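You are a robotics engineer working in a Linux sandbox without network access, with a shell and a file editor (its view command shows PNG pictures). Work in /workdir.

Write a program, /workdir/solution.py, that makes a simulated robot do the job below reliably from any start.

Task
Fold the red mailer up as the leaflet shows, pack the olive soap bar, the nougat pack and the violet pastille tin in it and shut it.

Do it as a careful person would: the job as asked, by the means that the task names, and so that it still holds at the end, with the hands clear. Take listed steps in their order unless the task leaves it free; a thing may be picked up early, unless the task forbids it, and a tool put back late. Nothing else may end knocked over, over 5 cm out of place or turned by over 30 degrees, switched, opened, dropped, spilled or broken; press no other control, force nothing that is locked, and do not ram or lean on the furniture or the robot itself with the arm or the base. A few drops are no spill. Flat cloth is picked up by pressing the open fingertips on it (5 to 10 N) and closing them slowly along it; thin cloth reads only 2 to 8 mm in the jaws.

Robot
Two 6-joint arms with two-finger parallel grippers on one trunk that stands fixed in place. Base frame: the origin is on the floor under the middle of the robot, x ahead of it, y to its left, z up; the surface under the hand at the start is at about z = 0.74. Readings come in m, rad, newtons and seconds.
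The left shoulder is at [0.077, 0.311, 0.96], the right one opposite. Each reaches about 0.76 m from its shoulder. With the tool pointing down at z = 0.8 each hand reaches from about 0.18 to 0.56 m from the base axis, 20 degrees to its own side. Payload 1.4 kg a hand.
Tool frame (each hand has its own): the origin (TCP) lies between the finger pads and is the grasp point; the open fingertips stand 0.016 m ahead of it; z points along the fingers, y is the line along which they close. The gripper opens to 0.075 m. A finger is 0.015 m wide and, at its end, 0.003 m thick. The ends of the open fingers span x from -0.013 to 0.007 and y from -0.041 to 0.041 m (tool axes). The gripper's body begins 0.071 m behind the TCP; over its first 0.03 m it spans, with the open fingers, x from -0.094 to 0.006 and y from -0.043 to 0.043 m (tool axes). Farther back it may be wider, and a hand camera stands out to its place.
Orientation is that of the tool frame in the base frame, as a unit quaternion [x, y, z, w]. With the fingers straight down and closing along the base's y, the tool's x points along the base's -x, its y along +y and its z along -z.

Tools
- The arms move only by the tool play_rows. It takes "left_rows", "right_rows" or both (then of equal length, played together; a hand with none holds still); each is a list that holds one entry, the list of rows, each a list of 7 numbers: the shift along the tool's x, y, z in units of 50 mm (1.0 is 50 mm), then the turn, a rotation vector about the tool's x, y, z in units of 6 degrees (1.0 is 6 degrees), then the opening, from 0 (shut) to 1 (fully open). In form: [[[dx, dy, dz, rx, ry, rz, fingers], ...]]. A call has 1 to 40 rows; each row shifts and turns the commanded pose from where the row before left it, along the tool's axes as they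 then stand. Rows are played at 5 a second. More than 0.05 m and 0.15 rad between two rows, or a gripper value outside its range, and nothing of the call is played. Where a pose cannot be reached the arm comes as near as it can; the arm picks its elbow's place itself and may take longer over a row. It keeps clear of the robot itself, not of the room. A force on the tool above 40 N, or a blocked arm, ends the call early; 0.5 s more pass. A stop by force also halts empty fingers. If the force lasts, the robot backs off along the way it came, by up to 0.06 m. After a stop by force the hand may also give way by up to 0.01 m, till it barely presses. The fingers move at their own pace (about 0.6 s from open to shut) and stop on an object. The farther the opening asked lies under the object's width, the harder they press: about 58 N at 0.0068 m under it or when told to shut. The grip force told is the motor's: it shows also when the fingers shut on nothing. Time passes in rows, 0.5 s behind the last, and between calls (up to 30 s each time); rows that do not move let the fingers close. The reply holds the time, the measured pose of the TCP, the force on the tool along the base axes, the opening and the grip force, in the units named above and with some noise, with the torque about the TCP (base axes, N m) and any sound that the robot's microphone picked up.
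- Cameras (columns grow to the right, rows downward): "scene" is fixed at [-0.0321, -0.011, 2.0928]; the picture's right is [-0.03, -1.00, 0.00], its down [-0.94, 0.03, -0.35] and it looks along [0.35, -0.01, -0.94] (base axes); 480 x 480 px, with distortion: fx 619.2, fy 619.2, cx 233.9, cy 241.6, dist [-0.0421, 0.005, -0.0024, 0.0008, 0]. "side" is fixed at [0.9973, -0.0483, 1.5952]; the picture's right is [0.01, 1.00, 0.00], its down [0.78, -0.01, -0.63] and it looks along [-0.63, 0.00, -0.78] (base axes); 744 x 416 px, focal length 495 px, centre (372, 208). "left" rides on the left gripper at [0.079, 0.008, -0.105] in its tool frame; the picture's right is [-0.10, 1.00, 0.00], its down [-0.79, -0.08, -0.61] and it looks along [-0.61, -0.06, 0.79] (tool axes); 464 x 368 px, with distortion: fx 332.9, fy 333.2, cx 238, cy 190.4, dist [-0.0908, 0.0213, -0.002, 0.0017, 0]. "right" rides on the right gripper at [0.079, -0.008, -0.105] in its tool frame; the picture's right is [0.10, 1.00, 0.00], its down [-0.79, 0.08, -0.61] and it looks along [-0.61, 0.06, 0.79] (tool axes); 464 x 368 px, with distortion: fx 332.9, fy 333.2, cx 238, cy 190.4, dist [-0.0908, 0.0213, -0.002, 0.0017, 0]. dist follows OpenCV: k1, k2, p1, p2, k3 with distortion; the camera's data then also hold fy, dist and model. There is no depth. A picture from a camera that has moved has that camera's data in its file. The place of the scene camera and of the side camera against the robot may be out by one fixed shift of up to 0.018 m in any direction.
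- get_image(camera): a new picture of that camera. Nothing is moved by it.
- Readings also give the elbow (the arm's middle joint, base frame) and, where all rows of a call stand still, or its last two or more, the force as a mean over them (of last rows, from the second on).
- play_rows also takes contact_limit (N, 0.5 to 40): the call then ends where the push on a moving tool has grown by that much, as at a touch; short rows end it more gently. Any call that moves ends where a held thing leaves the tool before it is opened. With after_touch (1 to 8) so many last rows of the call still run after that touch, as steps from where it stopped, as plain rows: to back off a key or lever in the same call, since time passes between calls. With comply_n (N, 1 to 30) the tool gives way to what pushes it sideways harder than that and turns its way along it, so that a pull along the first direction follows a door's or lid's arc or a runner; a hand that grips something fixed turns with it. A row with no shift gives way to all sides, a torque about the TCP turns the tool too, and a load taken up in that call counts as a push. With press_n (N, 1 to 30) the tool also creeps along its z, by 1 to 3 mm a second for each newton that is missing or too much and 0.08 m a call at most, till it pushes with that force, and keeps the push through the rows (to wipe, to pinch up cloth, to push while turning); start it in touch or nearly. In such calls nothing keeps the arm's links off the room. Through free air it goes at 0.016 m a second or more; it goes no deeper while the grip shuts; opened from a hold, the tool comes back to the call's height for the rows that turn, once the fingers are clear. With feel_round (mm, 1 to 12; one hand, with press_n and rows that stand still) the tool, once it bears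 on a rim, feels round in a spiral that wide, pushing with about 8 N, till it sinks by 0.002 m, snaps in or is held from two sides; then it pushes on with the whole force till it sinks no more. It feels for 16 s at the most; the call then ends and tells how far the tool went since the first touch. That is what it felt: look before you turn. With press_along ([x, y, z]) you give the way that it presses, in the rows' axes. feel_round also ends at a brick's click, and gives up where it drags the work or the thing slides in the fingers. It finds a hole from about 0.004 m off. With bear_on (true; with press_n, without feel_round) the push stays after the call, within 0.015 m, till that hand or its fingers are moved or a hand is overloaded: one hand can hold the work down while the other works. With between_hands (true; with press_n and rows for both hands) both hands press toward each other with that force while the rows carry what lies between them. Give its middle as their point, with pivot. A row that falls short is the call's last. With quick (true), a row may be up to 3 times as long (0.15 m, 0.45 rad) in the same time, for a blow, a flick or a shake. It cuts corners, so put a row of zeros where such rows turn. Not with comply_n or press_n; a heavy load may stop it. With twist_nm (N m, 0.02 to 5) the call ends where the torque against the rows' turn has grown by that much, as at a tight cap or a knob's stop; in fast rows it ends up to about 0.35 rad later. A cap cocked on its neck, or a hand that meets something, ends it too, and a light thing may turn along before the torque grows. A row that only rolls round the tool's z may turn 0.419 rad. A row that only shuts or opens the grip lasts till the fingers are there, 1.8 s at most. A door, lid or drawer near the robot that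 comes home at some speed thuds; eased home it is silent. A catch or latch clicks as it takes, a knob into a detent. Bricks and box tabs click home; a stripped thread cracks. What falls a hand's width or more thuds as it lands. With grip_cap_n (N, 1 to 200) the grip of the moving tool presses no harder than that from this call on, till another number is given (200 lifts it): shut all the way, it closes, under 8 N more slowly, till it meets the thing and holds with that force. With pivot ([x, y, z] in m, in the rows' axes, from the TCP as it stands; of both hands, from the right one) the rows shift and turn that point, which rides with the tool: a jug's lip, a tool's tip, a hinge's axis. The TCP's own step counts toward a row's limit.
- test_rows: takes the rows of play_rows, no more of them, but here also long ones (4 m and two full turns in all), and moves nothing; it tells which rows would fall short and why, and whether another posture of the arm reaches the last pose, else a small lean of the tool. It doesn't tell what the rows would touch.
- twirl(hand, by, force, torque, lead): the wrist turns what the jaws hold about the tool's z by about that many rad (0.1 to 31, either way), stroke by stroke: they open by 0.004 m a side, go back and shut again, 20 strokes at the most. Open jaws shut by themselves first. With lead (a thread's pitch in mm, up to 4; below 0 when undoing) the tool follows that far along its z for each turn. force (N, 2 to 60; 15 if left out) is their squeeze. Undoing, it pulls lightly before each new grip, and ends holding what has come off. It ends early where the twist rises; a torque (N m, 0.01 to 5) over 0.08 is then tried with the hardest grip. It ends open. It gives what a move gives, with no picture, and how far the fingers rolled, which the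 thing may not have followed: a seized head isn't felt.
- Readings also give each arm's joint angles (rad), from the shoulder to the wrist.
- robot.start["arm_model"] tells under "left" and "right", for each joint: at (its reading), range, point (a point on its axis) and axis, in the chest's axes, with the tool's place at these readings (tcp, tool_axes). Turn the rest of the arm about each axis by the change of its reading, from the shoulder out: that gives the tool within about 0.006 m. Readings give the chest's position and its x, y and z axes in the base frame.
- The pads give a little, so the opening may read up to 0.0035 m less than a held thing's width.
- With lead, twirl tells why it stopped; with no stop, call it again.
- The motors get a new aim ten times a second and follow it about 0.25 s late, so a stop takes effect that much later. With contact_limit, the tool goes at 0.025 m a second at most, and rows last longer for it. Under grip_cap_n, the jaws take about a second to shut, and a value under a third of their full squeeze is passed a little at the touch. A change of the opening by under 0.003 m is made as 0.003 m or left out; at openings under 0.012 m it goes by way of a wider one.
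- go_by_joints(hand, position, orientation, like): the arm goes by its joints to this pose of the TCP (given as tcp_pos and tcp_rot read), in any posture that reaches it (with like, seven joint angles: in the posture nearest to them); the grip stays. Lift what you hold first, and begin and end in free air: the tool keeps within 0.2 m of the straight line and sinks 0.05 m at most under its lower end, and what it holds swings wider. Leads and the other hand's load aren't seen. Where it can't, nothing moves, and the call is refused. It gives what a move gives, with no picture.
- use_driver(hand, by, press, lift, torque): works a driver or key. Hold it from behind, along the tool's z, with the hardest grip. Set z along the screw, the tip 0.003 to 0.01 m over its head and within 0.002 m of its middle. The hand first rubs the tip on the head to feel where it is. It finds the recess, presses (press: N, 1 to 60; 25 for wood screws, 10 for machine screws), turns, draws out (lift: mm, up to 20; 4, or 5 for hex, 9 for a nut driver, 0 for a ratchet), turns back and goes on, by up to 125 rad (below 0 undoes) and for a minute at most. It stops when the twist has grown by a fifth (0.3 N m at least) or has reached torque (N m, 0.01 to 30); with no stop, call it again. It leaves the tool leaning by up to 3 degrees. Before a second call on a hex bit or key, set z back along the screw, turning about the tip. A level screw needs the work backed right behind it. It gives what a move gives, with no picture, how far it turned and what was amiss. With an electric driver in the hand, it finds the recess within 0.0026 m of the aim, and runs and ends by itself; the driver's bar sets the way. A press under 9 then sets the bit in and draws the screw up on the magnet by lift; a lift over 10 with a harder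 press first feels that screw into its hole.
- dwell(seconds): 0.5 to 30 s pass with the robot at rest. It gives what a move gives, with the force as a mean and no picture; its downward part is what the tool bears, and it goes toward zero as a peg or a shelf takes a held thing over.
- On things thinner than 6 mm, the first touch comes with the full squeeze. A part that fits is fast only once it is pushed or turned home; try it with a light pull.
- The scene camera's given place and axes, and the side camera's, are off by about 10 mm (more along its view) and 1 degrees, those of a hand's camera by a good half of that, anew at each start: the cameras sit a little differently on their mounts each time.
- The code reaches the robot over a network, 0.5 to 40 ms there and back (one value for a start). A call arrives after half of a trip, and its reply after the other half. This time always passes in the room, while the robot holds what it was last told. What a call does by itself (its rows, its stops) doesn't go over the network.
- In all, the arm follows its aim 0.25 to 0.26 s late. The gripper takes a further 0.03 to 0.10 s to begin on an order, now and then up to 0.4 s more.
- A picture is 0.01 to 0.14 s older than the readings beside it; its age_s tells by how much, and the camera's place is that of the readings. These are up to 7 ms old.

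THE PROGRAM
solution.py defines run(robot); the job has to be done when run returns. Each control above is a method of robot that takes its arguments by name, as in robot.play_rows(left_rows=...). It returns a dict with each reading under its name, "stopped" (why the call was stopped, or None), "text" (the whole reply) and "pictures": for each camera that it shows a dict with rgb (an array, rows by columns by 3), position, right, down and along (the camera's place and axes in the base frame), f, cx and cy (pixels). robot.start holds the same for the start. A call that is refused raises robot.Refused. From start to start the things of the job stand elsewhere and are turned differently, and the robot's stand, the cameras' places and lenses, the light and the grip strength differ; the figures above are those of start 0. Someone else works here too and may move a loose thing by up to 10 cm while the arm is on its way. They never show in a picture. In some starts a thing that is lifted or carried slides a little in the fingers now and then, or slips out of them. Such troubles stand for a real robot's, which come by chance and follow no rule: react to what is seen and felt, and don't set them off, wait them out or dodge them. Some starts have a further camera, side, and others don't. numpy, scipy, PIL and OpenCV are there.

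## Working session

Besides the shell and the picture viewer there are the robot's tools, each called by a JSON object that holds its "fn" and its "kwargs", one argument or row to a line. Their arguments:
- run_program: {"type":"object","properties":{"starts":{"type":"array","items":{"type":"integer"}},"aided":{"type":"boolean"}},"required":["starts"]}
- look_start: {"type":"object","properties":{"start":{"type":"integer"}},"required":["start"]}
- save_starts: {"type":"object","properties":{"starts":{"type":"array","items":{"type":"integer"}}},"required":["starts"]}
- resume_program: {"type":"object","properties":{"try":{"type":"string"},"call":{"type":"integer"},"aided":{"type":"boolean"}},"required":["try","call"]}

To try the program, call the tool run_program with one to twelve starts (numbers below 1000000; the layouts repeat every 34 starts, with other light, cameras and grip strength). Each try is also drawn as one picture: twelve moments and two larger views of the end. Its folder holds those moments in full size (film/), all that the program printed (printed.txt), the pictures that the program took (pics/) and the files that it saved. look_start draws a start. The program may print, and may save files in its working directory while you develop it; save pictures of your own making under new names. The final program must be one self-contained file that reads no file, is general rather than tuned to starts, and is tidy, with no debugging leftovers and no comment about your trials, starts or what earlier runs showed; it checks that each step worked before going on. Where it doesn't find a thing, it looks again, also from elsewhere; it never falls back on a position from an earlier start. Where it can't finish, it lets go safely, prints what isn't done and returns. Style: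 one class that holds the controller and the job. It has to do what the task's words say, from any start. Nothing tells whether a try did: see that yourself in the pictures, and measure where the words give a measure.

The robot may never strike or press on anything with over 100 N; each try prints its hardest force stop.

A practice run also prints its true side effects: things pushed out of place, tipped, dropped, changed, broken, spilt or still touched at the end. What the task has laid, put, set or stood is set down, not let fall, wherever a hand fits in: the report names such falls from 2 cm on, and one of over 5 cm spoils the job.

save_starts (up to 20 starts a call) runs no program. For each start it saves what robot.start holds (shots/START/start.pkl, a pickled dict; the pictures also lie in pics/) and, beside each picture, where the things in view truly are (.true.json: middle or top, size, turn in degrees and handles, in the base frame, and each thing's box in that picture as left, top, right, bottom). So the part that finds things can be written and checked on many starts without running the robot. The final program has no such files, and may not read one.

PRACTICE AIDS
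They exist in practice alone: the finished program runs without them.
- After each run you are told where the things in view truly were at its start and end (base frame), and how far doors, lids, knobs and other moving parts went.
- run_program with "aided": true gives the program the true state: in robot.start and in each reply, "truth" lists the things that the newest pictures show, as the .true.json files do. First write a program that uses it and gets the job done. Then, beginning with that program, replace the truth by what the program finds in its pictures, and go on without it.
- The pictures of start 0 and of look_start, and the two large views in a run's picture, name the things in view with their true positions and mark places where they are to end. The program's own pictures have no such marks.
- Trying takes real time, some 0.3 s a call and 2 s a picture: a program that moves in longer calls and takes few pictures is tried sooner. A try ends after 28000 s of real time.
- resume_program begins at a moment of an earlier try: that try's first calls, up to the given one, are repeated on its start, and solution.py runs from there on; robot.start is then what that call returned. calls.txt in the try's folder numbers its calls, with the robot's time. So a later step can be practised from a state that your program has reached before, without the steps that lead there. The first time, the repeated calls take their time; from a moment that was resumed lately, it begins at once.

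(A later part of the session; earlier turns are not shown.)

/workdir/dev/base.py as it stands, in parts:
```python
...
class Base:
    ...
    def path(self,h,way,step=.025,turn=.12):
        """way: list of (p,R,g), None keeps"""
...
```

{"fn": "run_program", "kwargs": {
  "starts": [3402,3403,3404,3406,3408,3409,3410,3418,3420,3422,3428,3432],
  "aided": false
}}

```text
start 3402: the program ran to its end; ended at 1191 s after 535 calls; force stops 0; side effects: none; picture: runs/085_start3402/film.png
truly, at the start (base frame, m): red mailer middle [0.31, -0.009, 0.741], turned -108.0 degrees; olive soap bar middle [0.616, 0.095, 0.748], turned 0.0 degrees; red mailer inside top [0.313, -0.01, 0.743], turned -108.0 degrees; nougat pack middle [0.494, -0.346, 0.748], turned 44.0 degrees; violet pastille tin middle [0.473, 0.099, 0.748], turned -156.0 degrees; red mailer left outer wall middle [0.348, 0.11, 0.741], turned to -0.0 degrees (shut 90.0, open 0.0); red mailer right back ear middle [0.354, -0.143, 0.741], turned to 0.0 degrees (shut 90.0, open 0.0); red mailer left wall top middle [0.359, 0.143, 0.741], turned to 0.0 degrees (shut 90.0, open 0.0); red mailer left front ear middle [0.265, 0.125, 0.741], turned to -0.0 degrees (shut 90.0, open 0.0); red mailer right lid wing middle [0.438, -0.161, 0.741], turned to 0.0 degrees (shut 90.0, open 0.0); red mailer left inner wall middle [0.37, 0.176, 0.741], turned to 0.0 degrees (shut 90.0, open 0.0); red mailer right outer wall middle [0.271, -0.128, 0.741], turned to -0.0 degrees (shut 90.0, open 0.0); red mailer right wall top middle [0.26, -0.161, 0.741], turned to 0.0 degrees (shut 90.0, open 0.0); red mailer left back ear middle [0.425, 0.073, 0.741], turned to 0.0 degrees (shut 90.0, open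 0.0); red mailer right inner wall middle [0.25, -0.193, 0.741], turned to 0.0 degrees (shut 90.0, open 0.0); red mailer front wall middle [0.229, 0.018, 0.741], turned to 0.0 degrees (shut 90.0, open 0.0)
truly, at the end (base frame, m): red mailer middle [0.382, -0.032, 0.741], turned -81.0 degrees; small tower leg middle [0.249, -0.464, 0.766], turned -90.0 degrees; tower arch middle [0.318, -0.485, 0.762], turned -90.0 degrees; small tower leg middle [0.255, -0.533, 0.766], turned 90.0 degrees; tower arch middle [0.37, -0.485, 0.762], turned -90.0 degrees; tower arch middle [0.318, -0.57, 0.762], turned -90.0 degrees; small tower leg middle [0.249, -0.596, 0.766], turned 0.0 degrees; tower arch middle [0.37, -0.57, 0.762], turned -90.0 degrees; large tower leg middle [0.447, -0.481, 0.773], turned 180.0 degrees; small tower leg middle [0.249, -0.653, 0.766], turned -90.0 degrees; large tower leg middle [0.437, -0.567, 0.773], turned -90.0 degrees; large tower leg middle [0.52, -0.491, 0.773], turned 0.0 degrees; narrow tower shaft middle [0.29, -0.71, 0.761], turned -90.0 degrees; large tower leg middle [0.52, -0.567, 0.773], turned -90.0 degrees; red mailer right wall top middle [0.397, -0.121, 0.805], turned to 87.1 degrees (shut 90.0, open 0.0); red mailer right outer wall middle [0.398, -0.124, 0.773], turned to 89.6 degrees (shut 90.0, open 0.0)
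truly, parts that move: red mailer left outer wall turns from 90 (shut) to 0 (open) degrees: -0 at the start, -0 to 90.4 on the way, 89.6 at the end; red mailer right back ear turns from 90 (shut) to 0 (open) degrees: 0 at the start, -19.9 to 145.3 on the way, 89.5 at the end; red mailer left wall top turns from 90 (shut) to 0 (open) degrees: 0 at the start, -0.2 to 98.1 on the way, 93.6 at the end; red mailer left front ear turns from 90 (shut) to 0 (open) degrees: -0 at the start, -14 to 151.6 on the way, 89.5 at the end; red mailer right lid wing turns from 90 (shut) to 0 (open) degrees: 0 at the start, 0 to 153.4 on the way, 91.5 at the end; red mailer left inner wall turns from 90 (shut) to 0 (open) degrees: 0 at the start, 0 to 115.2 on the way, 85.8 at the end; red mailer right outer wall turns from 90 (shut) to 0 (open) degrees: -0 at the start, -0 to 90.6 on the way, 89.6 at the end; red mailer right wall top turns from 90 (shut) to 0 (open) degrees: 0 at the start, 0 to 97.6 on the way, 87.1 at the end
The mailer is folded, packed and shut.

start 3403: the program ran to its end; ended at 1336 s after 624 calls; force stops 0; side effects: none; picture: runs/085_start3403/film.png
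truly, at the start (base frame, m): red mailer middle [0.46, -0.189, 0.741], turned 24.0 degrees; olive soap bar middle [0.378, 0.127, 0.748], turned 115.0 degrees; red mailer inside top [0.458, -0.185, 0.743], turned 24.0 degrees; nougat pack middle [0.558, -0.375, 0.748], turned -121.0 degrees; violet pastille tin middle [0.677, 0.062, 0.748], turned -92.0 degrees; red mailer left outer wall middle [0.346, -0.24, 0.741], turned to -0.0 degrees (shut 90.0, open 0.0); red mailer left wall top middle [0.314, -0.255, 0.741], turned to -0.0 degrees (shut 90.0, open 0.0); red mailer left back ear middle [0.321, -0.159, 0.741], turned to 0.0 degrees (shut 90.0, open 0.0); red mailer left inner wall middle [0.283, -0.269, 0.741], turned to -0.0 degrees (shut 90.0, open 0.0); red mailer tuck flap middle [0.357, 0.039, 0.741], turned to -0.0 degrees (shut 90.0, open 0.0); red mailer left lid wing middle [0.294, -0.078, 0.741], turned to 0.0 degrees (shut 90.0, open 0.0); red mailer left front ear middle [0.391, -0.312, 0.741], turned to -0.0 degrees (shut 90.0, open 0.0); red mailer lid middle [0.39, -0.035, 0.741], turned to -0.0 degrees (shut 90.0, open 0.0); red mailer back wall middle [0.424, -0.111, 0.741], turned to -0.0 degrees (shut 90.0, open 0.0); red mailer front wall middle [0.495, -0.267, 0.741], turned to 0.0 degrees (shut 90.0, open 0.0); red mailer right lid wing middle [0.486, 0.009, 0.741], turned to 0.0 degrees (shut 90.0, open 0.0)
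truly, at the end (base frame, m): red mailer left wall top middle [0.369, 0.054, 0.804], turned to 92.9 degrees (shut 90.0, open 0.0); red mailer left outer wall middle [0.368, 0.057, 0.773], turned to 89.6 degrees (shut 90.0, open 0.0)
truly, parts that move: red mailer left outer wall turns from 90 (shut) to 0 (open) degrees: -0 at the start, -0 to 90.4 on the way, 89.6 at the end; red mailer left wall top turns from 90 (shut) to 0 (open) degrees: -0 at the start, -0.2 to 98.1 on the way, 92.9 at the end; red mailer left back ear turns from 90 (shut) to 0 (open) degrees: 0 at the start, -19.9 to 150.8 on the way, 89.5 at the end; red mailer left inner wall turns from 90 (shut) to 0 (open) degrees: -0 at the start, -0 to 117.4 on the way, 86.5 at the end; red mailer tuck flap turns from 90 (shut) to 0 (open) degrees: -0 at the start, -0 to 131 on the way, 88.4 at the end; red mailer left lid wing turns from 90 (shut) to 0 (open) degrees: 0 at the start, -1.6 to 149 on the way, 89 at the end; red mailer left front ear turns from 90 (shut) to 0 (open) degrees: -0 at the start, -19.4 to 149.7 on the way, 89.5 at the end; red mailer lid turns from 90 (shut) to 0 (open) degrees: -0 at the start, -3.6 to 91.5 on the way, 91.2 at the end
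While moving the nougat pack aside: the right hand does not get to its place
The mailer is folded, packed and shut.

start 3404: the program ran to its end; ended at 1264 s after 589 calls; force stops 0; side effects: none; picture: runs/085_start3404/film.png
truly, at the start (base frame, m): red mailer middle [0.475, 0.09, 0.741], turned -124.0 degrees; olive soap bar middle [0.657, 0.277, 0.748], turned -162.0 degrees; red mailer inside top [0.478, 0.088, 0.743], turned -124.0 degrees; nougat pack middle [0.532, -0.177, 0.748], turned -119.0 degrees; violet pastille tin middle [0.443, 0.3, 0.748], turned 115.0 degrees; red mailer right inner wall middle [0.367, -0.071, 0.741], turned to 0.0 degrees (shut 90.0, open 0.0); red mailer front wall middle [0.404, 0.138, 0.741], turned to 0.0 degrees (shut 90.0, open 0.0); red mailer right wall top middle [0.386, -0.043, 0.741], turned to 0.0 degrees (shut 90.0, open 0.0); red mailer left front ear middle [0.468, 0.232, 0.741], turned to -0.0 degrees (shut 90.0, open 0.0); red mailer right front ear middle [0.342, 0.043, 0.741], turned to -0.0 degrees (shut 90.0, open 0.0); red mailer right outer wall middle [0.405, -0.014, 0.741], turned to -0.0 degrees (shut 90.0, open 0.0); red mailer right back ear middle [0.482, -0.051, 0.741], turned to 0.0 degrees (shut 90.0, open 0.0); red mailer left outer wall middle [0.544, 0.194, 0.741], turned to -0.0 degrees (shut 90.0, open 0.0); small tower leg middle [0.349, -0.314, 0.766], turned -90.0 degrees; red mailer left wall top middle [0.564, 0.223, 0.741], turned to 0.0 degrees (shut 90.0, open 0.0); red mailer left inner wall middle [0.583, 0.252, 0.741], turned to 0.0 degrees (shut 90.0, open 0.0)
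truly, at the end (base frame, m): red mailer left wall top middle [0.388, 0.14, 0.804], turned to 92.8 degrees (shut 90.0, open 0.0); red mailer left outer wall middle [0.387, 0.143, 0.773], turned to 89.6 degrees (shut 90.0, open 0.0); red mailer left inner wall middle [0.389, 0.136, 0.773], turned to 86.5 degrees (shut 90.0, open 0.0); red mailer left lid wing middle [0.391, 0.132, 0.779], turned to 92.2 degrees (shut 90.0, open 0.0)
truly, parts that move: red mailer right inner wall turns from 90 (shut) to 0 (open) degrees: 0 at the start, 0 to 122.7 on the way, 95.5 at the end; red mailer front wall turns from 90 (shut) to 0 (open) degrees: 0 at the start, -2.5 to 146.1 on the way, 89.4 at the end; red mailer right wall top turns from 90 (shut) to 0 (open) degrees: 0 at the start, 0 to 85.2 on the way, 83.8 at the end; red mailer left front ear turns from 90 (shut) to 0 (open) degrees: -0 at the start, -22.3 to 155 on the way, 89.5 at the end; red mailer right front ear turns from 90 (shut) to 0 (open) degrees: -0 at the start, -22.3 to 152.6 on the way, 89.5 at the end; red mailer right outer wall turns from 90 (shut) to 0 (open) degrees: -0 at the start, -0 to 90.6 on the way, 89.6 at the end; red mailer right back ear turns from 90 (shut) to 0 (open) degrees: 0 at the start, -20.7 to 150.3 on the way, 89.5 at the end; red mailer left outer wall turns from 90 (shut) to 0 (open) degrees: -0 at the start, -0 to 90.4 on the way, 89.6 at the end
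The mailer is folded, packed and shut.

start 3406: the program ran to its end; ended at 1183 s after 543 calls; force stops 0; side effects: none; picture: runs/085_start3406/film.png
truly, at the start (base frame, m): red mailer middle [0.417, -0.08, 0.741], turned -90.0 degrees; olive soap bar middle [0.566, 0.16, 0.748], turned -23.0 degrees; red mailer inside top [0.421, -0.08, 0.743], turned -90.0 degrees; nougat pack middle [0.536, -0.344, 0.748], turned -64.0 degrees; violet pastille tin middle [0.382, 0.238, 0.748], turned -32.0 degrees; red mailer right front ear middle [0.333, -0.194, 0.741], turned to -0.0 degrees (shut 90.0, open 0.0); red mailer front wall middle [0.332, -0.08, 0.741], turned to 0.0 degrees (shut 90.0, open 0.0); red mailer right outer wall middle [0.417, -0.205, 0.741], turned to -0.0 degrees (shut 90.0, open 0.0); red mailer right wall top middle [0.417, -0.24, 0.741], turned to 0.0 degrees (shut 90.0, open 0.0); red mailer left inner wall middle [0.417, 0.114, 0.741], turned to 0.0 degrees (shut 90.0, open 0.0); red mailer left front ear middle [0.333, 0.034, 0.741], turned to -0.0 degrees (shut 90.0, open 0.0); red mailer left wall top middle [0.417, 0.08, 0.741], turned to 0.0 degrees (shut 90.0, open 0.0); red mailer right inner wall middle [0.417, -0.274, 0.741], turned to 0.0 degrees (shut 90.0, open 0.0); red mailer left outer wall middle [0.417, 0.045, 0.741], turned to -0.0 degrees (shut 90.0, open 0.0); red mailer right back ear middle [0.501, -0.194, 0.741], turned to 0.0 degrees (shut 90.0, open 0.0); red mailer back wall middle [0.503, -0.08, 0.741], turned to -0.0 degrees (shut 90.0, open 0.0)
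truly, at the end (base frame, m): small tower leg middle [0.299, -0.546, 0.766], turned 0.0 degrees; small tower leg middle [0.305, -0.483, 0.766], turned 90.0 degrees; small tower leg middle [0.299, -0.603, 0.766], turned -90.0 degrees; small tower leg middle [0.299, -0.414, 0.766], turned -90.0 degrees; red mailer left wall top middle [0.399, 0.073, 0.804], turned to 93.3 degrees (shut 90.0, open 0.0); red mailer left outer wall middle [0.398, 0.076, 0.773], turned to 89.6 degrees (shut 90.0, open 0.0); red mailer left inner wall middle [0.4, 0.069, 0.773], turned to 86.0 degrees (shut 90.0, open 0.0); red mailer left lid wing middle [0.401, 0.066, 0.781], turned to 89.0 degrees (shut 90.0, open 0.0)
truly, parts that move: red mailer right front ear turns from 90 (shut) to 0 (open) degrees: -0 at the start, -21.5 to 157.2 on the way, 89.5 at the end; red mailer front wall turns from 90 (shut) to 0 (open) degrees: 0 at the start, -2.4 to 145.9 on the way, 89.2 at the end; red mailer right outer wall turns from 90 (shut) to 0 (open) degrees: -0 at the start, -0 to 90.9 on the way, 89.6 at the end; red mailer right wall top turns from 90 (shut) to 0 (open) degrees: 0 at the start, 0 to 97.6 on the way, 84.3 at the end; red mailer left inner wall turns from 90 (shut) to 0 (open) degrees: 0 at the start, 0 to 115.5 on the way, 86 at the end; red mailer left front ear turns from 90 (shut) to 0 (open) degrees: -0 at the start, -21.5 to 151.7 on the way, 89.5 at the end; red mailer left wall top turns from 90 (shut) to 0 (open) degrees: 0 at the start, -0.1 to 98.1 on the way, 93.3 at the end; red mailer right inner wall turns from 90 (shut) to 0 (open) degrees: 0 at the start, 0 to 115.8 on the way, 95 at the end
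The mailer is folded, packed and shut.

start 3408: the program ran to its end; ended at 1258 s after 549 calls; force stops 0; side effects: none; picture: runs/085_start3408/film.png
truly, at the start (base frame, m): red mailer middle [0.438, 0.067, 0.741], turned -75.0 degrees; olive soap bar middle [0.661, 0.248, 0.748], turned -31.0 degrees; red mailer inside top [0.442, 0.068, 0.743], turned -75.0 degrees; nougat pack middle [0.634, -0.177, 0.748], turned -128.0 degrees; violet pastille tin middle [0.373, 0.347, 0.748], turned 143.0 degrees; red mailer right front ear middle [0.385, -0.064, 0.741], turned to -0.0 degrees (shut 90.0, open 0.0); red mailer left front ear middle [0.328, 0.156, 0.741], turned to -0.0 degrees (shut 90.0, open 0.0); red mailer left wall top middle [0.397, 0.222, 0.741], turned to 0.0 degrees (shut 90.0, open 0.0); red mailer left inner wall middle [0.389, 0.255, 0.741], turned to 0.0 degrees (shut 90.0, open 0.0); red mailer left outer wall middle [0.406, 0.188, 0.741], turned to -0.0 degrees (shut 90.0, open 0.0); red mailer front wall middle [0.355, 0.046, 0.741], turned to 0.0 degrees (shut 90.0, open 0.0); red mailer right outer wall middle [0.469, -0.054, 0.741], turned to -0.0 degrees (shut 90.0, open 0.0); red mailer right wall top middle [0.478, -0.087, 0.741], turned to 0.0 degrees (shut 90.0, open 0.0); red mailer left back ear middle [0.49, 0.199, 0.741], turned to 0.0 degrees (shut 90.0, open 0.0); red mailer right inner wall middle [0.487, -0.12, 0.741], turned to 0.0 degrees (shut 90.0, open 0.0); red mailer back wall middle [0.521, 0.089, 0.741], turned to -0.0 degrees (shut 90.0, open 0.0)
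truly, at the end (base frame, m): red mailer middle [0.386, 0.042, 0.741], turned -76.0 degrees; small tower leg middle [0.355, -0.433, 0.766], turned 90.0 degrees; small tower leg middle [0.349, -0.496, 0.766], turned 0.0 degrees; small tower leg middle [0.349, -0.364, 0.766], turned -90.0 degrees; small tower leg middle [0.349, -0.553, 0.766], turned -90.0 degrees; tower arch middle [0.418, -0.47, 0.762], turned -90.0 degrees; tower arch middle [0.418, -0.385, 0.762], turned -90.0 degrees; tower arch middle [0.47, -0.47, 0.762], turned -90.0 degrees; tower arch middle [0.47, -0.385, 0.762], turned -90.0 degrees; narrow tower shaft middle [0.39, -0.61, 0.761], turned -90.0 degrees; large tower leg middle [0.537, -0.467, 0.773], turned -90.0 degrees; large tower leg middle [0.547, -0.381, 0.773], turned 180.0 degrees; tower base middle [0.55, -0.605, 0.747], turned -90.0 degrees; large tower leg middle [0.62, -0.467, 0.773], turned -90.0 degrees; large tower leg middle [0.62, -0.391, 0.773], turned 0.0 degrees
truly, parts that move: red mailer right front ear turns from 90 (shut) to 0 (open) degrees: -0 at the start, -21.2 to 152.6 on the way, 89.5 at the end; red mailer left front ear turns from 90 (shut) to 0 (open) degrees: -0 at the start, -21.2 to 149.9 on the way, 89.5 at the end; red mailer left wall top turns from 90 (shut) to 0 (open) degrees: 0 at the start, -0.1 to 98.1 on the way, 92.4 at the end; red mailer left inner wall turns from 90 (shut) to 0 (open) degrees: 0 at the start, 0 to 115.3 on the way, 86.9 at the end; red mailer left outer wall turns from 90 (shut) to 0 (open) degrees: -0 at the start, -0 to 90.4 on the way, 89.6 at the end; red mailer front wall turns from 90 (shut) to 0 (open) degrees: 0 at the start, -1.7 to 145.7 on the way, 89.2 at the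 end; red mailer right outer wall turns from 90 (shut) to 0 (open) degrees: -0 at the start, -0 to 90.6 on the way, 89.6 at the end; red mailer right wall top turns from 90 (shut) to 0 (open) degrees: 0 at the start, 0 to 97.8 on the way, 92.3 at the end
While packing the nougat pack: stopped in row 6 (right hand): the held thing left the tool; the commanded pose is now the measured one
While folding the left wing: the mailer does not look as it should
The mailer is folded, packed and shut.

start 3409: the program ran to its end; ended at 1342 s after 585 calls; force stops 0; side effects: none; picture: runs/085_start3409/film.png
truly, at the start (base frame, m): red mailer middle [0.51, 0.11, 0.741], turned 156.0 degrees; olive soap bar middle [0.642, 0.305, 0.748], turned 20.0 degrees; red mailer inside top [0.508, 0.106, 0.743], turned 156.0 degrees; nougat pack middle [0.548, -0.198, 0.748], turned -34.0 degrees; violet pastille tin middle [0.4, 0.336, 0.748], turned -42.0 degrees; red mailer right lid wing middle [0.345, -0.003, 0.741], turned to 0.0 degrees (shut 90.0, open 0.0); red mailer tuck flap middle [0.408, -0.118, 0.741], turned to -0.0 degrees (shut 90.0, open 0.0); red mailer right inner wall middle [0.332, 0.189, 0.741], turned to -0.0 degrees (shut 90.0, open 0.0); red mailer lid middle [0.441, -0.045, 0.741], turned to -0.0 degrees (shut 90.0, open 0.0); red mailer right wall top middle [0.364, 0.175, 0.741], turned to -0.0 degrees (shut 90.0, open 0.0); red mailer right front ear middle [0.44, 0.233, 0.741], turned to -0.0 degrees (shut 90.0, open 0.0); red mailer right outer wall middle [0.395, 0.161, 0.741], turned to -0.0 degrees (shut 90.0, open 0.0); red mailer right back ear middle [0.372, 0.079, 0.741], turned to 0.0 degrees (shut 90.0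, open 0.0); red mailer back wall middle [0.475, 0.031, 0.741], turned to -0.0 degrees (shut 90.0, open 0.0); red mailer left lid wing middle [0.537, -0.088, 0.741], turned to 0.0 degrees (shut 90.0, open 0.0); red mailer front wall middle [0.544, 0.188, 0.741], turned to 0.0 degrees (shut 90.0, open 0.0)
truly, at the end (base frame, m): 
truly, parts that move: red mailer right lid wing turns from 90 (shut) to 0 (open) degrees: 0 at the start, 0 to 155.2 on the way, 93 at the end; red mailer tuck flap turns from 90 (shut) to 0 (open) degrees: -0 at the start, -0 to 127.3 on the way, 90 at the end; red mailer right inner wall turns from 90 (shut) to 0 (open) degrees: -0 at the start, -0 to 115.4 on the way, 91.6 at the end; red mailer lid turns from 90 (shut) to 0 (open) degrees: -0 at the start, -3.4 to 90.4 on the way, 89.6 at the end; red mailer right wall top turns from 90 (shut) to 0 (open) degrees: -0 at the start, -0.1 to 97.8 on the way, 87.8 at the end; red mailer right front ear turns from 90 (shut) to 0 (open) degrees: -0 at the start, -21.2 to 154.2 on the way, 89.5 at the end; red mailer right outer wall turns from 90 (shut) to 0 (open) degrees: -0 at the start, -2.1 to 90.5 on the way, 89.6 at the end; red mailer right back ear turns from 90 (shut) to 0 (open) degrees: 0 at the start, -23.8 to 152.5 on the way, 89.5 at the end
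The mailer is folded, packed and shut.

start 3410: the program ran to its end; ended at 1155 s after 514 calls; force stops 0; side effects: none; picture: runs/085_start3410/film.png
truly, at the start (base frame, m): red mailer middle [0.328, 0.044, 0.741], turned -86.0 degrees; olive soap bar middle [0.47, 0.3, 0.748], turned -91.0 degrees; red mailer inside top [0.332, 0.044, 0.743], turned -86.0 degrees; nougat pack middle [0.406, -0.271, 0.748], turned -111.0 degrees; violet pastille tin middle [0.466, 0.207, 0.748], turned -25.0 degrees; red mailer left wall top middle [0.318, 0.204, 0.741], turned to 0.0 degrees (shut 90.0, open 0.0); red mailer left inner wall middle [0.316, 0.238, 0.741], turned to 0.0 degrees (shut 90.0, open 0.0); red mailer left outer wall middle [0.321, 0.169, 0.741], turned to -0.0 degrees (shut 90.0, open 0.0); red mailer right front ear middle [0.251, -0.075, 0.741], turned to -0.0 degrees (shut 90.0, open 0.0); red mailer left back ear middle [0.405, 0.163, 0.741], turned to 0.0 degrees (shut 90.0, open 0.0); red mailer right outer wall middle [0.336, -0.081, 0.741], turned to -0.0 degrees (shut 90.0, open 0.0); red mailer left front ear middle [0.237, 0.153, 0.741], turned to -0.0 degrees (shut 90.0, open 0.0); red mailer right wall top middle [0.338, -0.115, 0.741], turned to 0.0 degrees (shut 90.0, open 0.0); red mailer front wall middle [0.243, 0.039, 0.741], turned to 0.0 degrees (shut 90.0, open 0.0); red mailer right inner wall middle [0.34, -0.15, 0.741], turned to 0.0 degrees (shut 90.0, open 0.0); red mailer right back ear middle [0.419, -0.064, 0.741], turned to 0.0 degrees (shut 90.0, open 0.0)
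truly, at the end (base frame, m): small tower leg middle [0.249, -0.496, 0.766], turned 0.0 degrees; small tower leg middle [0.249, -0.553, 0.766], turned -90.0 degrees; small tower leg middle [0.255, -0.433, 0.766], turned 90.0 degrees; red mailer left wall top middle [0.369, 0.124, 0.804], turned to 92.8 degrees (shut 90.0, open 0.0); red mailer left outer wall middle [0.368, 0.127, 0.773], turned to 89.6 degrees (shut 90.0, open 0.0); small tower leg middle [0.249, -0.364, 0.766], turned -90.0 degrees; red mailer left lid wing middle [0.371, 0.116, 0.781], turned to 90.5 degrees (shut 90.0, open 0.0); red mailer left inner wall middle [0.37, 0.12, 0.773], turned to 86.5 degrees (shut 90.0, open 0.0); narrow tower shaft middle [0.29, -0.61, 0.761], turned -90.0 degrees; tower arch middle [0.318, -0.47, 0.762], turned -90.0 degrees; tower arch middle [0.318, -0.385, 0.762], turned -90.0 degrees
truly, parts that move: red mailer left wall top turns from 90 (shut) to 0 (open) degrees: 0 at the start, -0.1 to 99 on the way, 92.8 at the end; red mailer left inner wall turns from 90 (shut) to 0 (open) degrees: 0 at the start, 0 to 108.2 on the way, 86.5 at the end; red mailer left outer wall turns from 90 (shut) to 0 (open) degrees: -0 at the start, -0 to 90.4 on the way, 89.6 at the end; red mailer right front ear turns from 90 (shut) to 0 (open) degrees: -0 at the start, -19.4 to 149.8 on the way, 89.5 at the end; red mailer left back ear turns from 90 (shut) to 0 (open) degrees: 0 at the start, -18.6 to 149.5 on the way, 89.5 at the end; red mailer right outer wall turns from 90 (shut) to 0 (open) degrees: -0 at the start, -0 to 90.5 on the way, 89.6 at the end; red mailer left front ear turns from 90 (shut) to 0 (open) degrees: -0 at the start, -19.4 to 158.9 on the way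, 89.5 at the end; red mailer right wall top turns from 90 (shut) to 0 (open) degrees: 0 at the start, 0 to 97.8 on the way, 93.7 at the end
The mailer is folded, packed and shut.

start 3418: the program ran to its end; ended at 1200 s after 553 calls; force stops 0; side effects: none; picture: runs/085_start3418/film.png
truly, at the start (base frame, m): red mailer middle [0.465, 0.078, 0.741], turned -95.0 degrees; olive soap bar middle [0.739, 0.255, 0.748], turned -54.0 degrees; red mailer inside top [0.469, 0.078, 0.743], turned -95.0 degrees; nougat pack middle [0.687, -0.244, 0.748], turned -126.0 degrees; violet pastille tin middle [0.607, 0.302, 0.748], turned 111.0 degrees; red mailer right front ear middle [0.371, -0.027, 0.741], turned to -0.0 degrees (shut 90.0, open 0.0); red mailer right wall top middle [0.451, -0.081, 0.741], turned to 0.0 degrees (shut 90.0, open 0.0); red mailer right inner wall middle [0.448, -0.115, 0.741], turned to 0.0 degrees (shut 90.0, open 0.0); red mailer right outer wall middle [0.454, -0.046, 0.741], turned to -0.0 degrees (shut 90.0, open 0.0); red mailer left front ear middle [0.392, 0.199, 0.741], turned to -0.0 degrees (shut 90.0, open 0.0); red mailer front wall middle [0.38, 0.086, 0.741], turned to -0.0 degrees (shut 90.0, open 0.0); red mailer left wall top middle [0.48, 0.237, 0.741], turned to 0.0 degrees (shut 90.0, open 0.0); red mailer left outer wall middle [0.477, 0.203, 0.741], turned to -0.0 degrees (shut 90.0, open 0.0); red mailer left inner wall middle [0.483, 0.272, 0.741], turned to 0.0 degrees (shut 90.0, open 0.0); red mailer right back ear middle [0.539, -0.043, 0.741], turned to 0.0 degrees (shut 90.0, open 0.0); small tower leg middle [0.449, -0.314, 0.766], turned -90.0 degrees
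truly, at the end (base frame, m): red mailer middle [0.445, 0.067, 0.741], turned -73.0 degrees; small tower leg middle [0.449, -0.446, 0.766], turned 0.0 degrees; small tower leg middle [0.449, -0.503, 0.766], turned -90.0 degrees; small tower leg middle [0.455, -0.383, 0.766], turned 90.0 degrees; small tower leg middle [0.449, -0.314, 0.766], turned -90.0 degrees; tower arch middle [0.518, -0.42, 0.762], turned -90.0 degrees; narrow tower shaft middle [0.49, -0.56, 0.761], turned -90.0 degrees; tower arch middle [0.518, -0.335, 0.762], turned -90.0 degrees; tower arch middle [0.57, -0.42, 0.762], turned -90.0 degrees; tower arch middle [0.57, -0.335, 0.762], turned -90.0 degrees; large tower leg middle [0.637, -0.417, 0.773], turned -90.0 degrees
truly, parts that move: red mailer right front ear turns from 90 (shut) to 0 (open) degrees: -0 at the start, -21.2 to 150.3 on the way, 89.5 at the end; red mailer right wall top turns from 90 (shut) to 0 (open) degrees: 0 at the start, 0 to 98.2 on the way, 87.7 at the end; red mailer right inner wall turns from 90 (shut) to 0 (open) degrees: 0 at the start, 0 to 114.2 on the way, 91.6 at the end; red mailer right outer wall turns from 90 (shut) to 0 (open) degrees: -0 at the start, -2.1 to 90.8 on the way, 89.6 at the end; red mailer left front ear turns from 90 (shut) to 0 (open) degrees: -0 at the start, -21.2 to 151.3 on the way, 89.5 at the end; red mailer front wall turns from 90 (shut) to 0 (open) degrees: -0 at the start, -2.6 to 145.7 on the way, 89.4 at the end; red mailer left wall top turns from 90 (shut) to 0 (open) degrees: 0 at the start, -0.2 to 98.1 on the way, 84.6 at the end; red mailer left outer wall turns from 90 (shut) to 0 (open) degrees: -0 at the start, -0 to 90.4 on the way, 89.6 at the end
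The mailer is folded, packed and shut.

start 3420: the program ran to its end; ended at 1122 s after 487 calls; force stops 0; side effects: none; picture: runs/085_start3420/film.png
truly, at the start (base frame, m): red mailer middle [0.387, 0.035, 0.741], turned -103.0 degrees; olive soap bar middle [0.549, 0.228, 0.748], turned 92.0 degrees; red mailer inside top [0.391, 0.034, 0.743], turned -103.0 degrees; nougat pack middle [0.51, -0.254, 0.748], turned 101.0 degrees; violet pastille tin middle [0.285, 0.286, 0.748], turned -122.0 degrees; red mailer right outer wall middle [0.358, -0.087, 0.741], turned to -0.0 degrees (shut 90.0, open 0.0); red mailer right wall top middle [0.35, -0.121, 0.741], turned to 0.0 degrees (shut 90.0, open 0.0); red mailer right front ear middle [0.279, -0.056, 0.741], turned to -0.0 degrees (shut 90.0, open 0.0); red mailer right inner wall middle [0.342, -0.154, 0.741], turned to 0.0 degrees (shut 90.0, open 0.0); red mailer right back ear middle [0.443, -0.095, 0.741], turned to 0.0 degrees (shut 90.0, open 0.0); red mailer front wall middle [0.304, 0.055, 0.741], turned to 0.0 degrees (shut 90.0, open 0.0); red mailer left front ear middle [0.332, 0.165, 0.741], turned to -0.0 degrees (shut 90.0, open 0.0); red mailer back wall middle [0.47, 0.015, 0.741], turned to -0.0 degrees (shut 90.0, open 0.0); red mailer left inner wall middle [0.432, 0.224, 0.741], turned to 0.0 degrees (shut 90.0, open 0.0); red mailer left wall top middle [0.424, 0.191, 0.741], turned to 0.0 degrees (shut 90.0, open 0.0); red mailer left outer wall middle [0.416, 0.157, 0.741], turned to -0.0 degrees (shut 90.0, open 0.0)
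truly, at the end (base frame, m): small tower leg middle [0.305, -0.433, 0.766], turned 90.0 degrees; small tower leg middle [0.299, -0.496, 0.766], turned 0.0 degrees; small tower leg middle [0.299, -0.364, 0.766], turned -90.0 degrees; tower arch middle [0.368, -0.47, 0.762], turned -90.0 degrees; small tower leg middle [0.299, -0.553, 0.766], turned -90.0 degrees; tower arch middle [0.368, -0.385, 0.762], turned -90.0 degrees; tower arch middle [0.42, -0.47, 0.762], turned -90.0 degrees; tower arch middle [0.42, -0.385, 0.762], turned -90.0 degrees; narrow tower shaft middle [0.34, -0.61, 0.761], turned -90.0 degrees; large tower leg middle [0.487, -0.467, 0.773], turned -90.0 degrees; large tower leg middle [0.497, -0.381, 0.773], turned 180.0 degrees; tower base middle [0.5, -0.605, 0.747], turned -90.0 degrees; large tower leg middle [0.57, -0.467, 0.773], turned -90.0 degrees; large tower leg middle [0.57, -0.391, 0.773], turned 0.0 degrees
truly, parts that move: red mailer right outer wall turns from 90 (shut) to 0 (open) degrees: -0 at the start, -0 to 90.6 on the way, 89.6 at the end; red mailer right wall top turns from 90 (shut) to 0 (open) degrees: 0 at the start, 0 to 97.4 on the way, 84.4 at the end; red mailer right front ear turns from 90 (shut) to 0 (open) degrees: -0 at the start, -21.3 to 153.5 on the way, 89.5 at the end; red mailer right inner wall turns from 90 (shut) to 0 (open) degrees: 0 at the start, 0 to 117.4 on the way, 94.9 at the end; red mailer right back ear turns from 90 (shut) to 0 (open) degrees: 0 at the start, -18.6 to 143.5 on the way, 89.5 at the end; red mailer front wall turns from 90 (shut) to 0 (open) degrees: 0 at the start, -0.5 to 145.7 on the way, 89.4 at the end; red mailer left front ear turns from 90 (shut) to 0 (open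) degrees: -0 at the start, -21.3 to 153 on the way, 89.5 at the end; red mailer back wall turns from 90 (shut) to 0 (open) degrees: -0 at the start, -0 to 144.4 on the way, 91 at the end
The mailer is folded, packed and shut.

start 3422: the program ran to its end; ended at 1159 s after 513 calls; force stops 0; side effects: none; picture: runs/085_start3422/film.png
truly, at the start (base frame, m): red mailer middle [0.453, -0.053, 0.741], turned -99.0 degrees; olive soap bar middle [0.606, 0.215, 0.748], turned 137.0 degrees; red mailer inside top [0.457, -0.054, 0.743], turned -99.0 degrees; nougat pack middle [0.409, -0.336, 0.748], turned 78.0 degrees; violet pastille tin middle [0.418, 0.244, 0.748], turned -60.0 degrees; red mailer right front ear middle [0.352, -0.152, 0.741], turned to -0.0 degrees (shut 90.0, open 0.0); red mailer right outer wall middle [0.433, -0.177, 0.741], turned to -0.0 degrees (shut 90.0, open 0.0); red mailer right wall top middle [0.427, -0.211, 0.741], turned to 0.0 degrees (shut 90.0, open 0.0); red mailer right inner wall middle [0.422, -0.245, 0.741], turned to 0.0 degrees (shut 90.0, open 0.0); red mailer front wall middle [0.369, -0.04, 0.741], turned to 0.0 degrees (shut 90.0, open 0.0); red mailer right back ear middle [0.518, -0.179, 0.741], turned to 0.0 degrees (shut 90.0, open 0.0); red mailer back wall middle [0.537, -0.067, 0.741], turned to -0.0 degrees (shut 90.0, open 0.0); small tower leg middle [0.349, -0.414, 0.766], turned -90.0 degrees; red mailer right lid wing middle [0.604, -0.184, 0.741], turned to 0.0 degrees (shut 90.0, open 0.0); red mailer left front ear middle [0.388, 0.072, 0.741], turned to -0.0 degrees (shut 90.0, open 0.0); tower arch middle [0.418, -0.435, 0.762], turned -90.0 degrees
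truly, at the end (base frame, m): small tower leg middle [0.349, -0.414, 0.766], turned -90.0 degrees; small tower leg middle [0.355, -0.483, 0.766], turned 90.0 degrees; small tower leg middle [0.349, -0.546, 0.766], turned 0.0 degrees; tower arch middle [0.418, -0.435, 0.762], turned -90.0 degrees; tower arch middle [0.418, -0.52, 0.762], turned -90.0 degrees; small tower leg middle [0.349, -0.603, 0.766], turned -90.0 degrees; tower arch middle [0.47, -0.435, 0.762], turned -90.0 degrees; tower arch middle [0.47, -0.52, 0.762], turned -90.0 degrees; narrow tower shaft middle [0.39, -0.66, 0.761], turned -90.0 degrees; large tower leg middle [0.547, -0.431, 0.773], turned 180.0 degrees; large tower leg middle [0.537, -0.517, 0.773], turned -90.0 degrees; red mailer right wall top middle [0.377, -0.083, 0.804], turned to 91.5 degrees (shut 90.0, open 0.0); large tower leg middle [0.62, -0.441, 0.773], turned 0.0 degrees; red mailer right outer wall middle [0.377, -0.086, 0.773], turned to 89.6 degrees (shut 90.0, open 0.0); large tower leg middle [0.62, -0.517, 0.773], turned -90.0 degrees; red mailer right inner wall middle [0.376, -0.079, 0.773], turned to 87.8 degrees (shut 90.0, open 0.0)
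truly, parts that move: red mailer right front ear turns from 90 (shut) to 0 (open) degrees: -0 at the start, -20.5 to 153.5 on the way, 89.5 at the end; red mailer right outer wall turns from 90 (shut) to 0 (open) degrees: -0 at the start, -0 to 90.7 on the way, 89.6 at the end; red mailer right wall top turns from 90 (shut) to 0 (open) degrees: 0 at the start, 0 to 98 on the way, 91.5 at the end; red mailer right inner wall turns from 90 (shut) to 0 (open) degrees: 0 at the start, 0 to 112.6 on the way, 87.8 at the end; red mailer front wall turns from 90 (shut) to 0 (open) degrees: 0 at the start, -3.7 to 145.4 on the way, 89.1 at the end; red mailer right back ear turns from 90 (shut) to 0 (open) degrees: 0 at the start, -20.9 to 149.3 on the way, 89.5 at the end; red mailer back wall turns from 90 (shut) to 0 (open) degrees: -0 at the start, -0 to 145.3 on the way, 91.2 at the end; red mailer right lid wing turns from 90 (shut) to 0 (open) degrees: 0 at the start, 0 to 154.8 on the way, 92.7 at the end
The mailer is folded, packed and shut.

start 3428: the program ran to its end; ended at 1164 s after 525 calls; force stops 0; side effects: none; picture: runs/085_start3428/film.png
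truly, at the start (base frame, m): red mailer middle [0.485, -0.128, 0.741], turned -112.0 degrees; olive soap bar middle [0.676, 0.065, 0.748], turned 102.0 degrees; red mailer inside top [0.488, -0.13, 0.743], turned -112.0 degrees; nougat pack middle [0.516, -0.387, 0.748], turned -93.0 degrees; violet pastille tin middle [0.418, 0.167, 0.748], turned 115.0 degrees; red mailer right front ear middle [0.364, -0.202, 0.741], turned to -0.0 degrees (shut 90.0, open 0.0); red mailer front wall middle [0.406, -0.096, 0.741], turned to 0.0 degrees (shut 90.0, open 0.0); red mailer right outer wall middle [0.437, -0.244, 0.741], turned to -0.0 degrees (shut 90.0, open 0.0); red mailer right wall top middle [0.424, -0.276, 0.741], turned to 0.0 degrees (shut 90.0, open 0.0); red mailer right inner wall middle [0.411, -0.308, 0.741], turned to 0.0 degrees (shut 90.0, open 0.0); red mailer left front ear middle [0.45, 0.009, 0.741], turned to -0.0 degrees (shut 90.0, open 0.0); red mailer right back ear middle [0.519, -0.265, 0.741], turned to 0.0 degrees (shut 90.0, open 0.0); red mailer back wall middle [0.564, -0.161, 0.741], turned to -0.0 degrees (shut 90.0, open 0.0); red mailer left outer wall middle [0.532, -0.013, 0.741], turned to -0.0 degrees (shut 90.0, open 0.0); small tower leg middle [0.399, -0.464, 0.766], turned -90.0 degrees; red mailer left wall top middle [0.545, 0.02, 0.741], turned to 0.0 degrees (shut 90.0, open 0.0)
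truly, at the end (base frame, m): red mailer left wall top middle [0.385, 0.077, 0.805], turned to 89.3 degrees (shut 90.0, open 0.0); red mailer left outer wall middle [0.385, 0.08, 0.773], turned to 89.6 degrees (shut 90.0, open 0.0); red mailer left inner wall middle [0.386, 0.073, 0.774], turned to 90.0 degrees (shut 90.0, open 0.0); red mailer left lid wing middle [0.388, 0.07, 0.779], turned to 89.5 degrees (shut 90.0, open 0.0)
truly, parts that move: red mailer right front ear turns from 90 (shut) to 0 (open) degrees: -0 at the start, -19.1 to 156.5 on the way, 89.5 at the end; red mailer front wall turns from 90 (shut) to 0 (open) degrees: 0 at the start, -0.9 to 145 on the way, 89.4 at the end; red mailer right outer wall turns from 90 (shut) to 0 (open) degrees: -0 at the start, -2.1 to 90.7 on the way, 89.6 at the end; red mailer right wall top turns from 90 (shut) to 0 (open) degrees: 0 at the start, -0.1 to 97.9 on the way, 89.6 at the end; red mailer right inner wall turns from 90 (shut) to 0 (open) degrees: 0 at the start, 0 to 110.7 on the way, 89.7 at the end; red mailer left front ear turns from 90 (shut) to 0 (open) degrees: -0 at the start, -19.1 to 149.4 on the way, 89.5 at the end; red mailer right back ear turns from 90 (shut) to 0 (open) degrees: 0 at the start, -23.4 to 149.6 on the way, 89.5 at the end; red mailer back wall turns from 90 (shut) to 0 (open) degrees: -0 at the start, -0 to 146.2 on the way, 91 at the end
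The mailer is folded, packed and shut.

start 3432: the program ran to its end; ended at 1143 s after 529 calls; force stops 0; side effects: none; picture: runs/085_start3432/film.png
truly, at the start (base frame, m): red mailer middle [0.5, -0.054, 0.741], turned 153.0 degrees; olive soap bar middle [0.646, 0.085, 0.748], turned -105.0 degrees; red mailer inside top [0.498, -0.058, 0.743], turned 153.0 degrees; nougat pack middle [0.49, -0.426, 0.748], turned -83.0 degrees; violet pastille tin middle [0.394, 0.142, 0.748], turned 63.0 degrees; red mailer right lid wing middle [0.329, -0.157, 0.741], turned to 0.0 degrees (shut 90.0, open 0.0); red mailer lid middle [0.422, -0.205, 0.741], turned to -0.0 degrees (shut 90.0, open 0.0); red mailer tuck flap middle [0.386, -0.276, 0.741], turned to -0.0 degrees (shut 90.0, open 0.0); red mailer right back ear middle [0.36, -0.077, 0.741], turned to 0.0 degrees (shut 90.0, open 0.0); red mailer back wall middle [0.461, -0.13, 0.741], turned to -0.0 degrees (shut 90.0, open 0.0); red mailer left lid wing middle [0.516, -0.253, 0.741], turned to 0.0 degrees (shut 90.0, open 0.0); red mailer right inner wall middle [0.327, 0.035, 0.741], turned to -0.0 degrees (shut 90.0, open 0.0); red mailer right outer wall middle [0.388, 0.003, 0.741], turned to -0.0 degrees (shut 90.0, open 0.0); red mailer right wall top middle [0.357, 0.019, 0.741], turned to -0.0 degrees (shut 90.0, open 0.0); red mailer left back ear middle [0.562, -0.181, 0.741], turned to 0.0 degrees (shut 90.0, open 0.0); red mailer right front ear middle [0.437, 0.073, 0.741], turned to -0.0 degrees (shut 90.0, open 0.0)
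truly, at the end (base frame, m): 
truly, parts that move: red mailer right lid wing turns from 90 (shut) to 0 (open) degrees: 0 at the start, 0 to 151.5 on the way, 90.5 at the end; red mailer lid turns from 90 (shut) to 0 (open) degrees: -0 at the start, -3.6 to 91.5 on the way, 91.5 at the end; red mailer tuck flap turns from 90 (shut) to 0 (open) degrees: -0 at the start, -0 to 128.3 on the way, 88.1 at the end; red mailer right back ear turns from 90 (shut) to 0 (open) degrees: 0 at the start, -22.8 to 147.9 on the way, 89.5 at the end; red mailer back wall turns from 90 (shut) to 0 (open) degrees: -0 at the start, -0 to 146 on the way, 91 at the end; red mailer left lid wing turns from 90 (shut) to 0 (open) degrees: 0 at the start, 0 to 149.2 on the way, 89.1 at the end; red mailer right inner wall turns from 90 (shut) to 0 (open) degrees: -0 at the start, -0 to 115.6 on the way, 96.1 at the end; red mailer right outer wall turns from 90 (shut) to 0 (open) degrees: -0 at the start, -2.1 to 90.7 on the way, 89.6 at the end
While moving the pastille tin aside: the pastille tin is not in the jaws
The mailer is folded, packed and shut.
```

```bash
cd /workdir; cat dev/ends.py | cut -c1-220; ls runs/085_start3402 runs/085_start3402/film; ls runs/085_start3402/pics | tail -12; python3 dev/ends.py 085
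```

```text
# ends.py RUN [starts] : last scene+side pictures of each start, cropped round the mailer
import sys,glob,os,cv2,numpy as np,pickle
run=sys.argv[1]; want=sys.argv[2].split(',') if len(sys.argv)>2 and sys.argv[2]!='.' else None
tiles=[]
for d in sorted(glob.glob(f'/workdir/runs/{run}_*')):
    n=d.split('start')[-1]
    if want and n not in want: continue
    col=[]
    for cam,h in (('scene',60),('side',75)):
        fs=sorted(glob.glob(d+f'/pics/*_{cam}.png'),key=lambda f:int(os.path.basename(f).split('_')[0]))
        if not fs: col.append(np.zeros((240,240,3),'u1')); continue
        im=cv2.imread(fs[-1]); f=im.astype('f')+4
        red=(np.log(f[...,2]/f[...,1])>.7)&(f[...,2]>50)
        k,lab,st,cen=cv2.connectedComponentsWithStats(cv2.morphologyEx(red.astype('u1'),cv2.MORPH_CLOSE,np.ones((9,9))))
        i=1+st[1:,4].argmax(); x,y=cen[i].astype(int)
        p=cv2.copyMakeBorder(im,h,h,h,h,0)[y:y+2*h,x:x+2*h]
        col.append(cv2.resize(p,(240,240),interpolation=cv2.INTER_CUBIC))
    t=np.vstack(col); cv2.putText(t,n,(3,16),0,.6,(0,255,255),2); tiles.append(t)
while len(tiles)>6 and len(tiles)%6: tiles.append(np.zeros_like(tiles[0]))
cv2.imwrite('/workdir/tmp/m.png',np.vstack([np.hstack(tiles[i:i+6]) for i in range(0,len(tiles),6)]))
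runs/085_start3402:
calls.txt
film
film.png
pics
printed.txt
solution.py

runs/085_start3402/film:
00_0s.png
01_88s.png
02_266s.png
03_449s.png
04_580s.png
05_721s.png
06_808s.png
07_861s.png
08_947s.png
09_1030s.png
10_1118s.png
11_1191s.png
549_scene.json
549_scene.png
550_side.json
550_side.png
563_left.json
563_left.png
567_right.json
567_right.png
569_scene.json
569_scene.png
570_side.json
570_side.png
```

View /workdir/tmp/m.png

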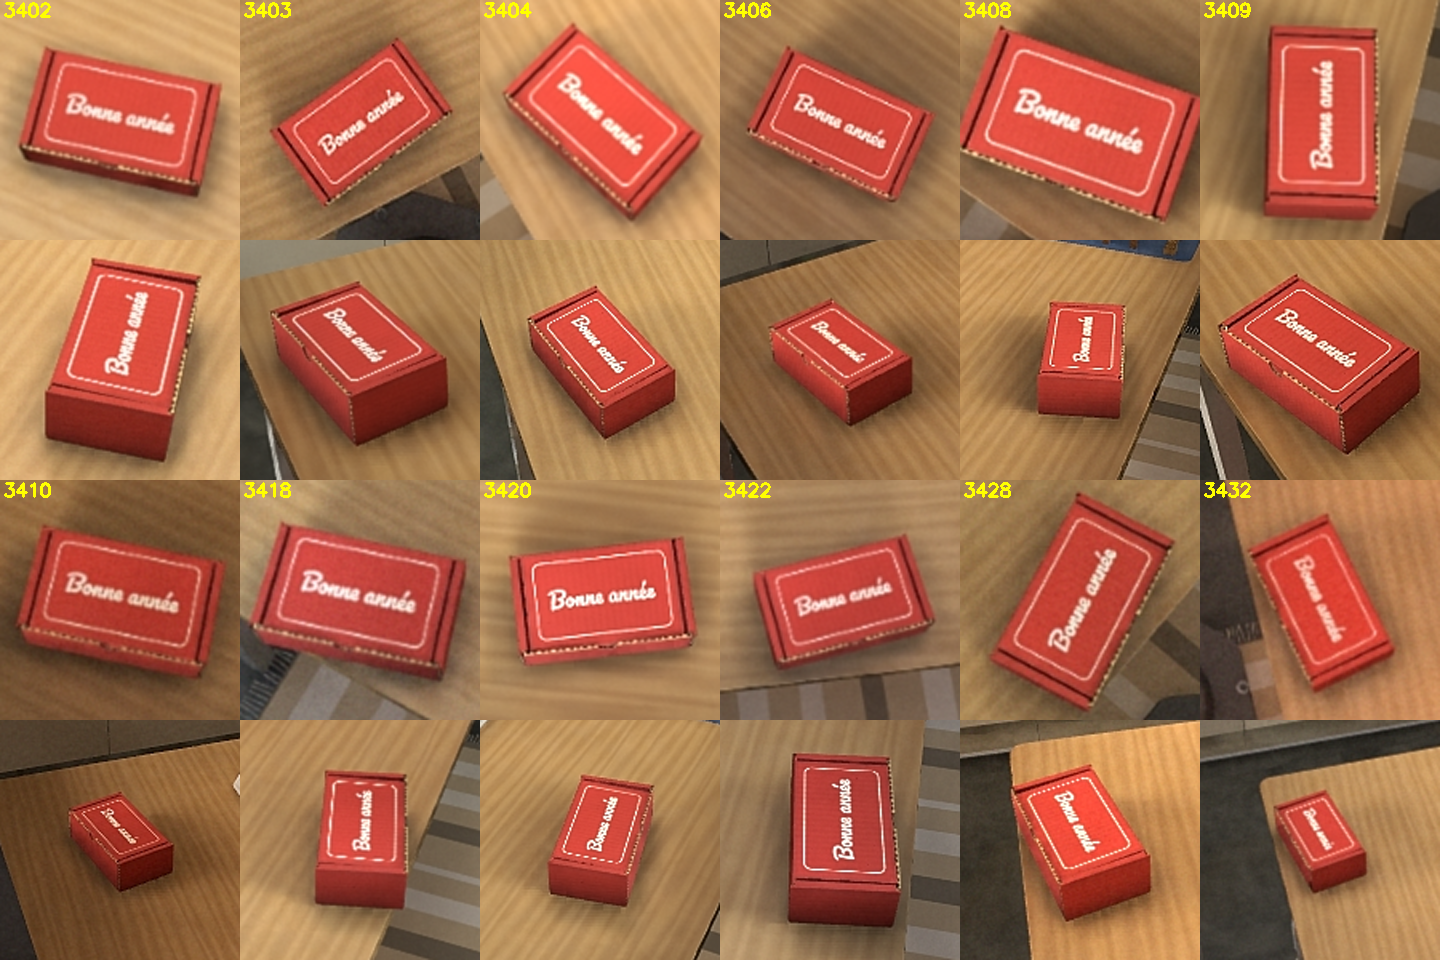

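```bash
cd /workdir; cat > dev/inside.py <<'EOF'
# inside.py RUN : the hand camera's last look into the open box, for each start
import sys,glob,os,cv2,numpy as np
tiles=[]
for d in sorted(glob.glob(f'/workdir/runs/{sys.argv[1]}_*')):
    n=d.split('start')[-1]
    fs=sorted(glob.glob(d+'/pics/*_left.png')+glob.glob(d+'/pics/*_right.png'),key=lambda f:int(os.path.basename(f).split('_')[0]))
    k=dict(a.split(':') for a in sys.argv[2:]).get(n,6)
    t=cv2.resize(cv2.imread(fs[-int(k)]),(371,294),interpolation=cv2.INTER_AREA); t=np.clip(t*1.25,0,255).astype('u1')
    cv2.putText(t,n+' '+os.path.basename(fs[-int(k)])[:-4],(3,16),0,.6,(0,255,255),2); tiles.append(t)
while len(tiles)%4: tiles.append(np.zeros_like(tiles[0]))
cv2.imwrite('/workdir/tmp/m.png',np.vstack([np.hstack(tiles[i:i+4]) for i in range(0,len(tiles),4)]))
EOF
python3 dev/inside.py 085
```

```text
(no output)
```

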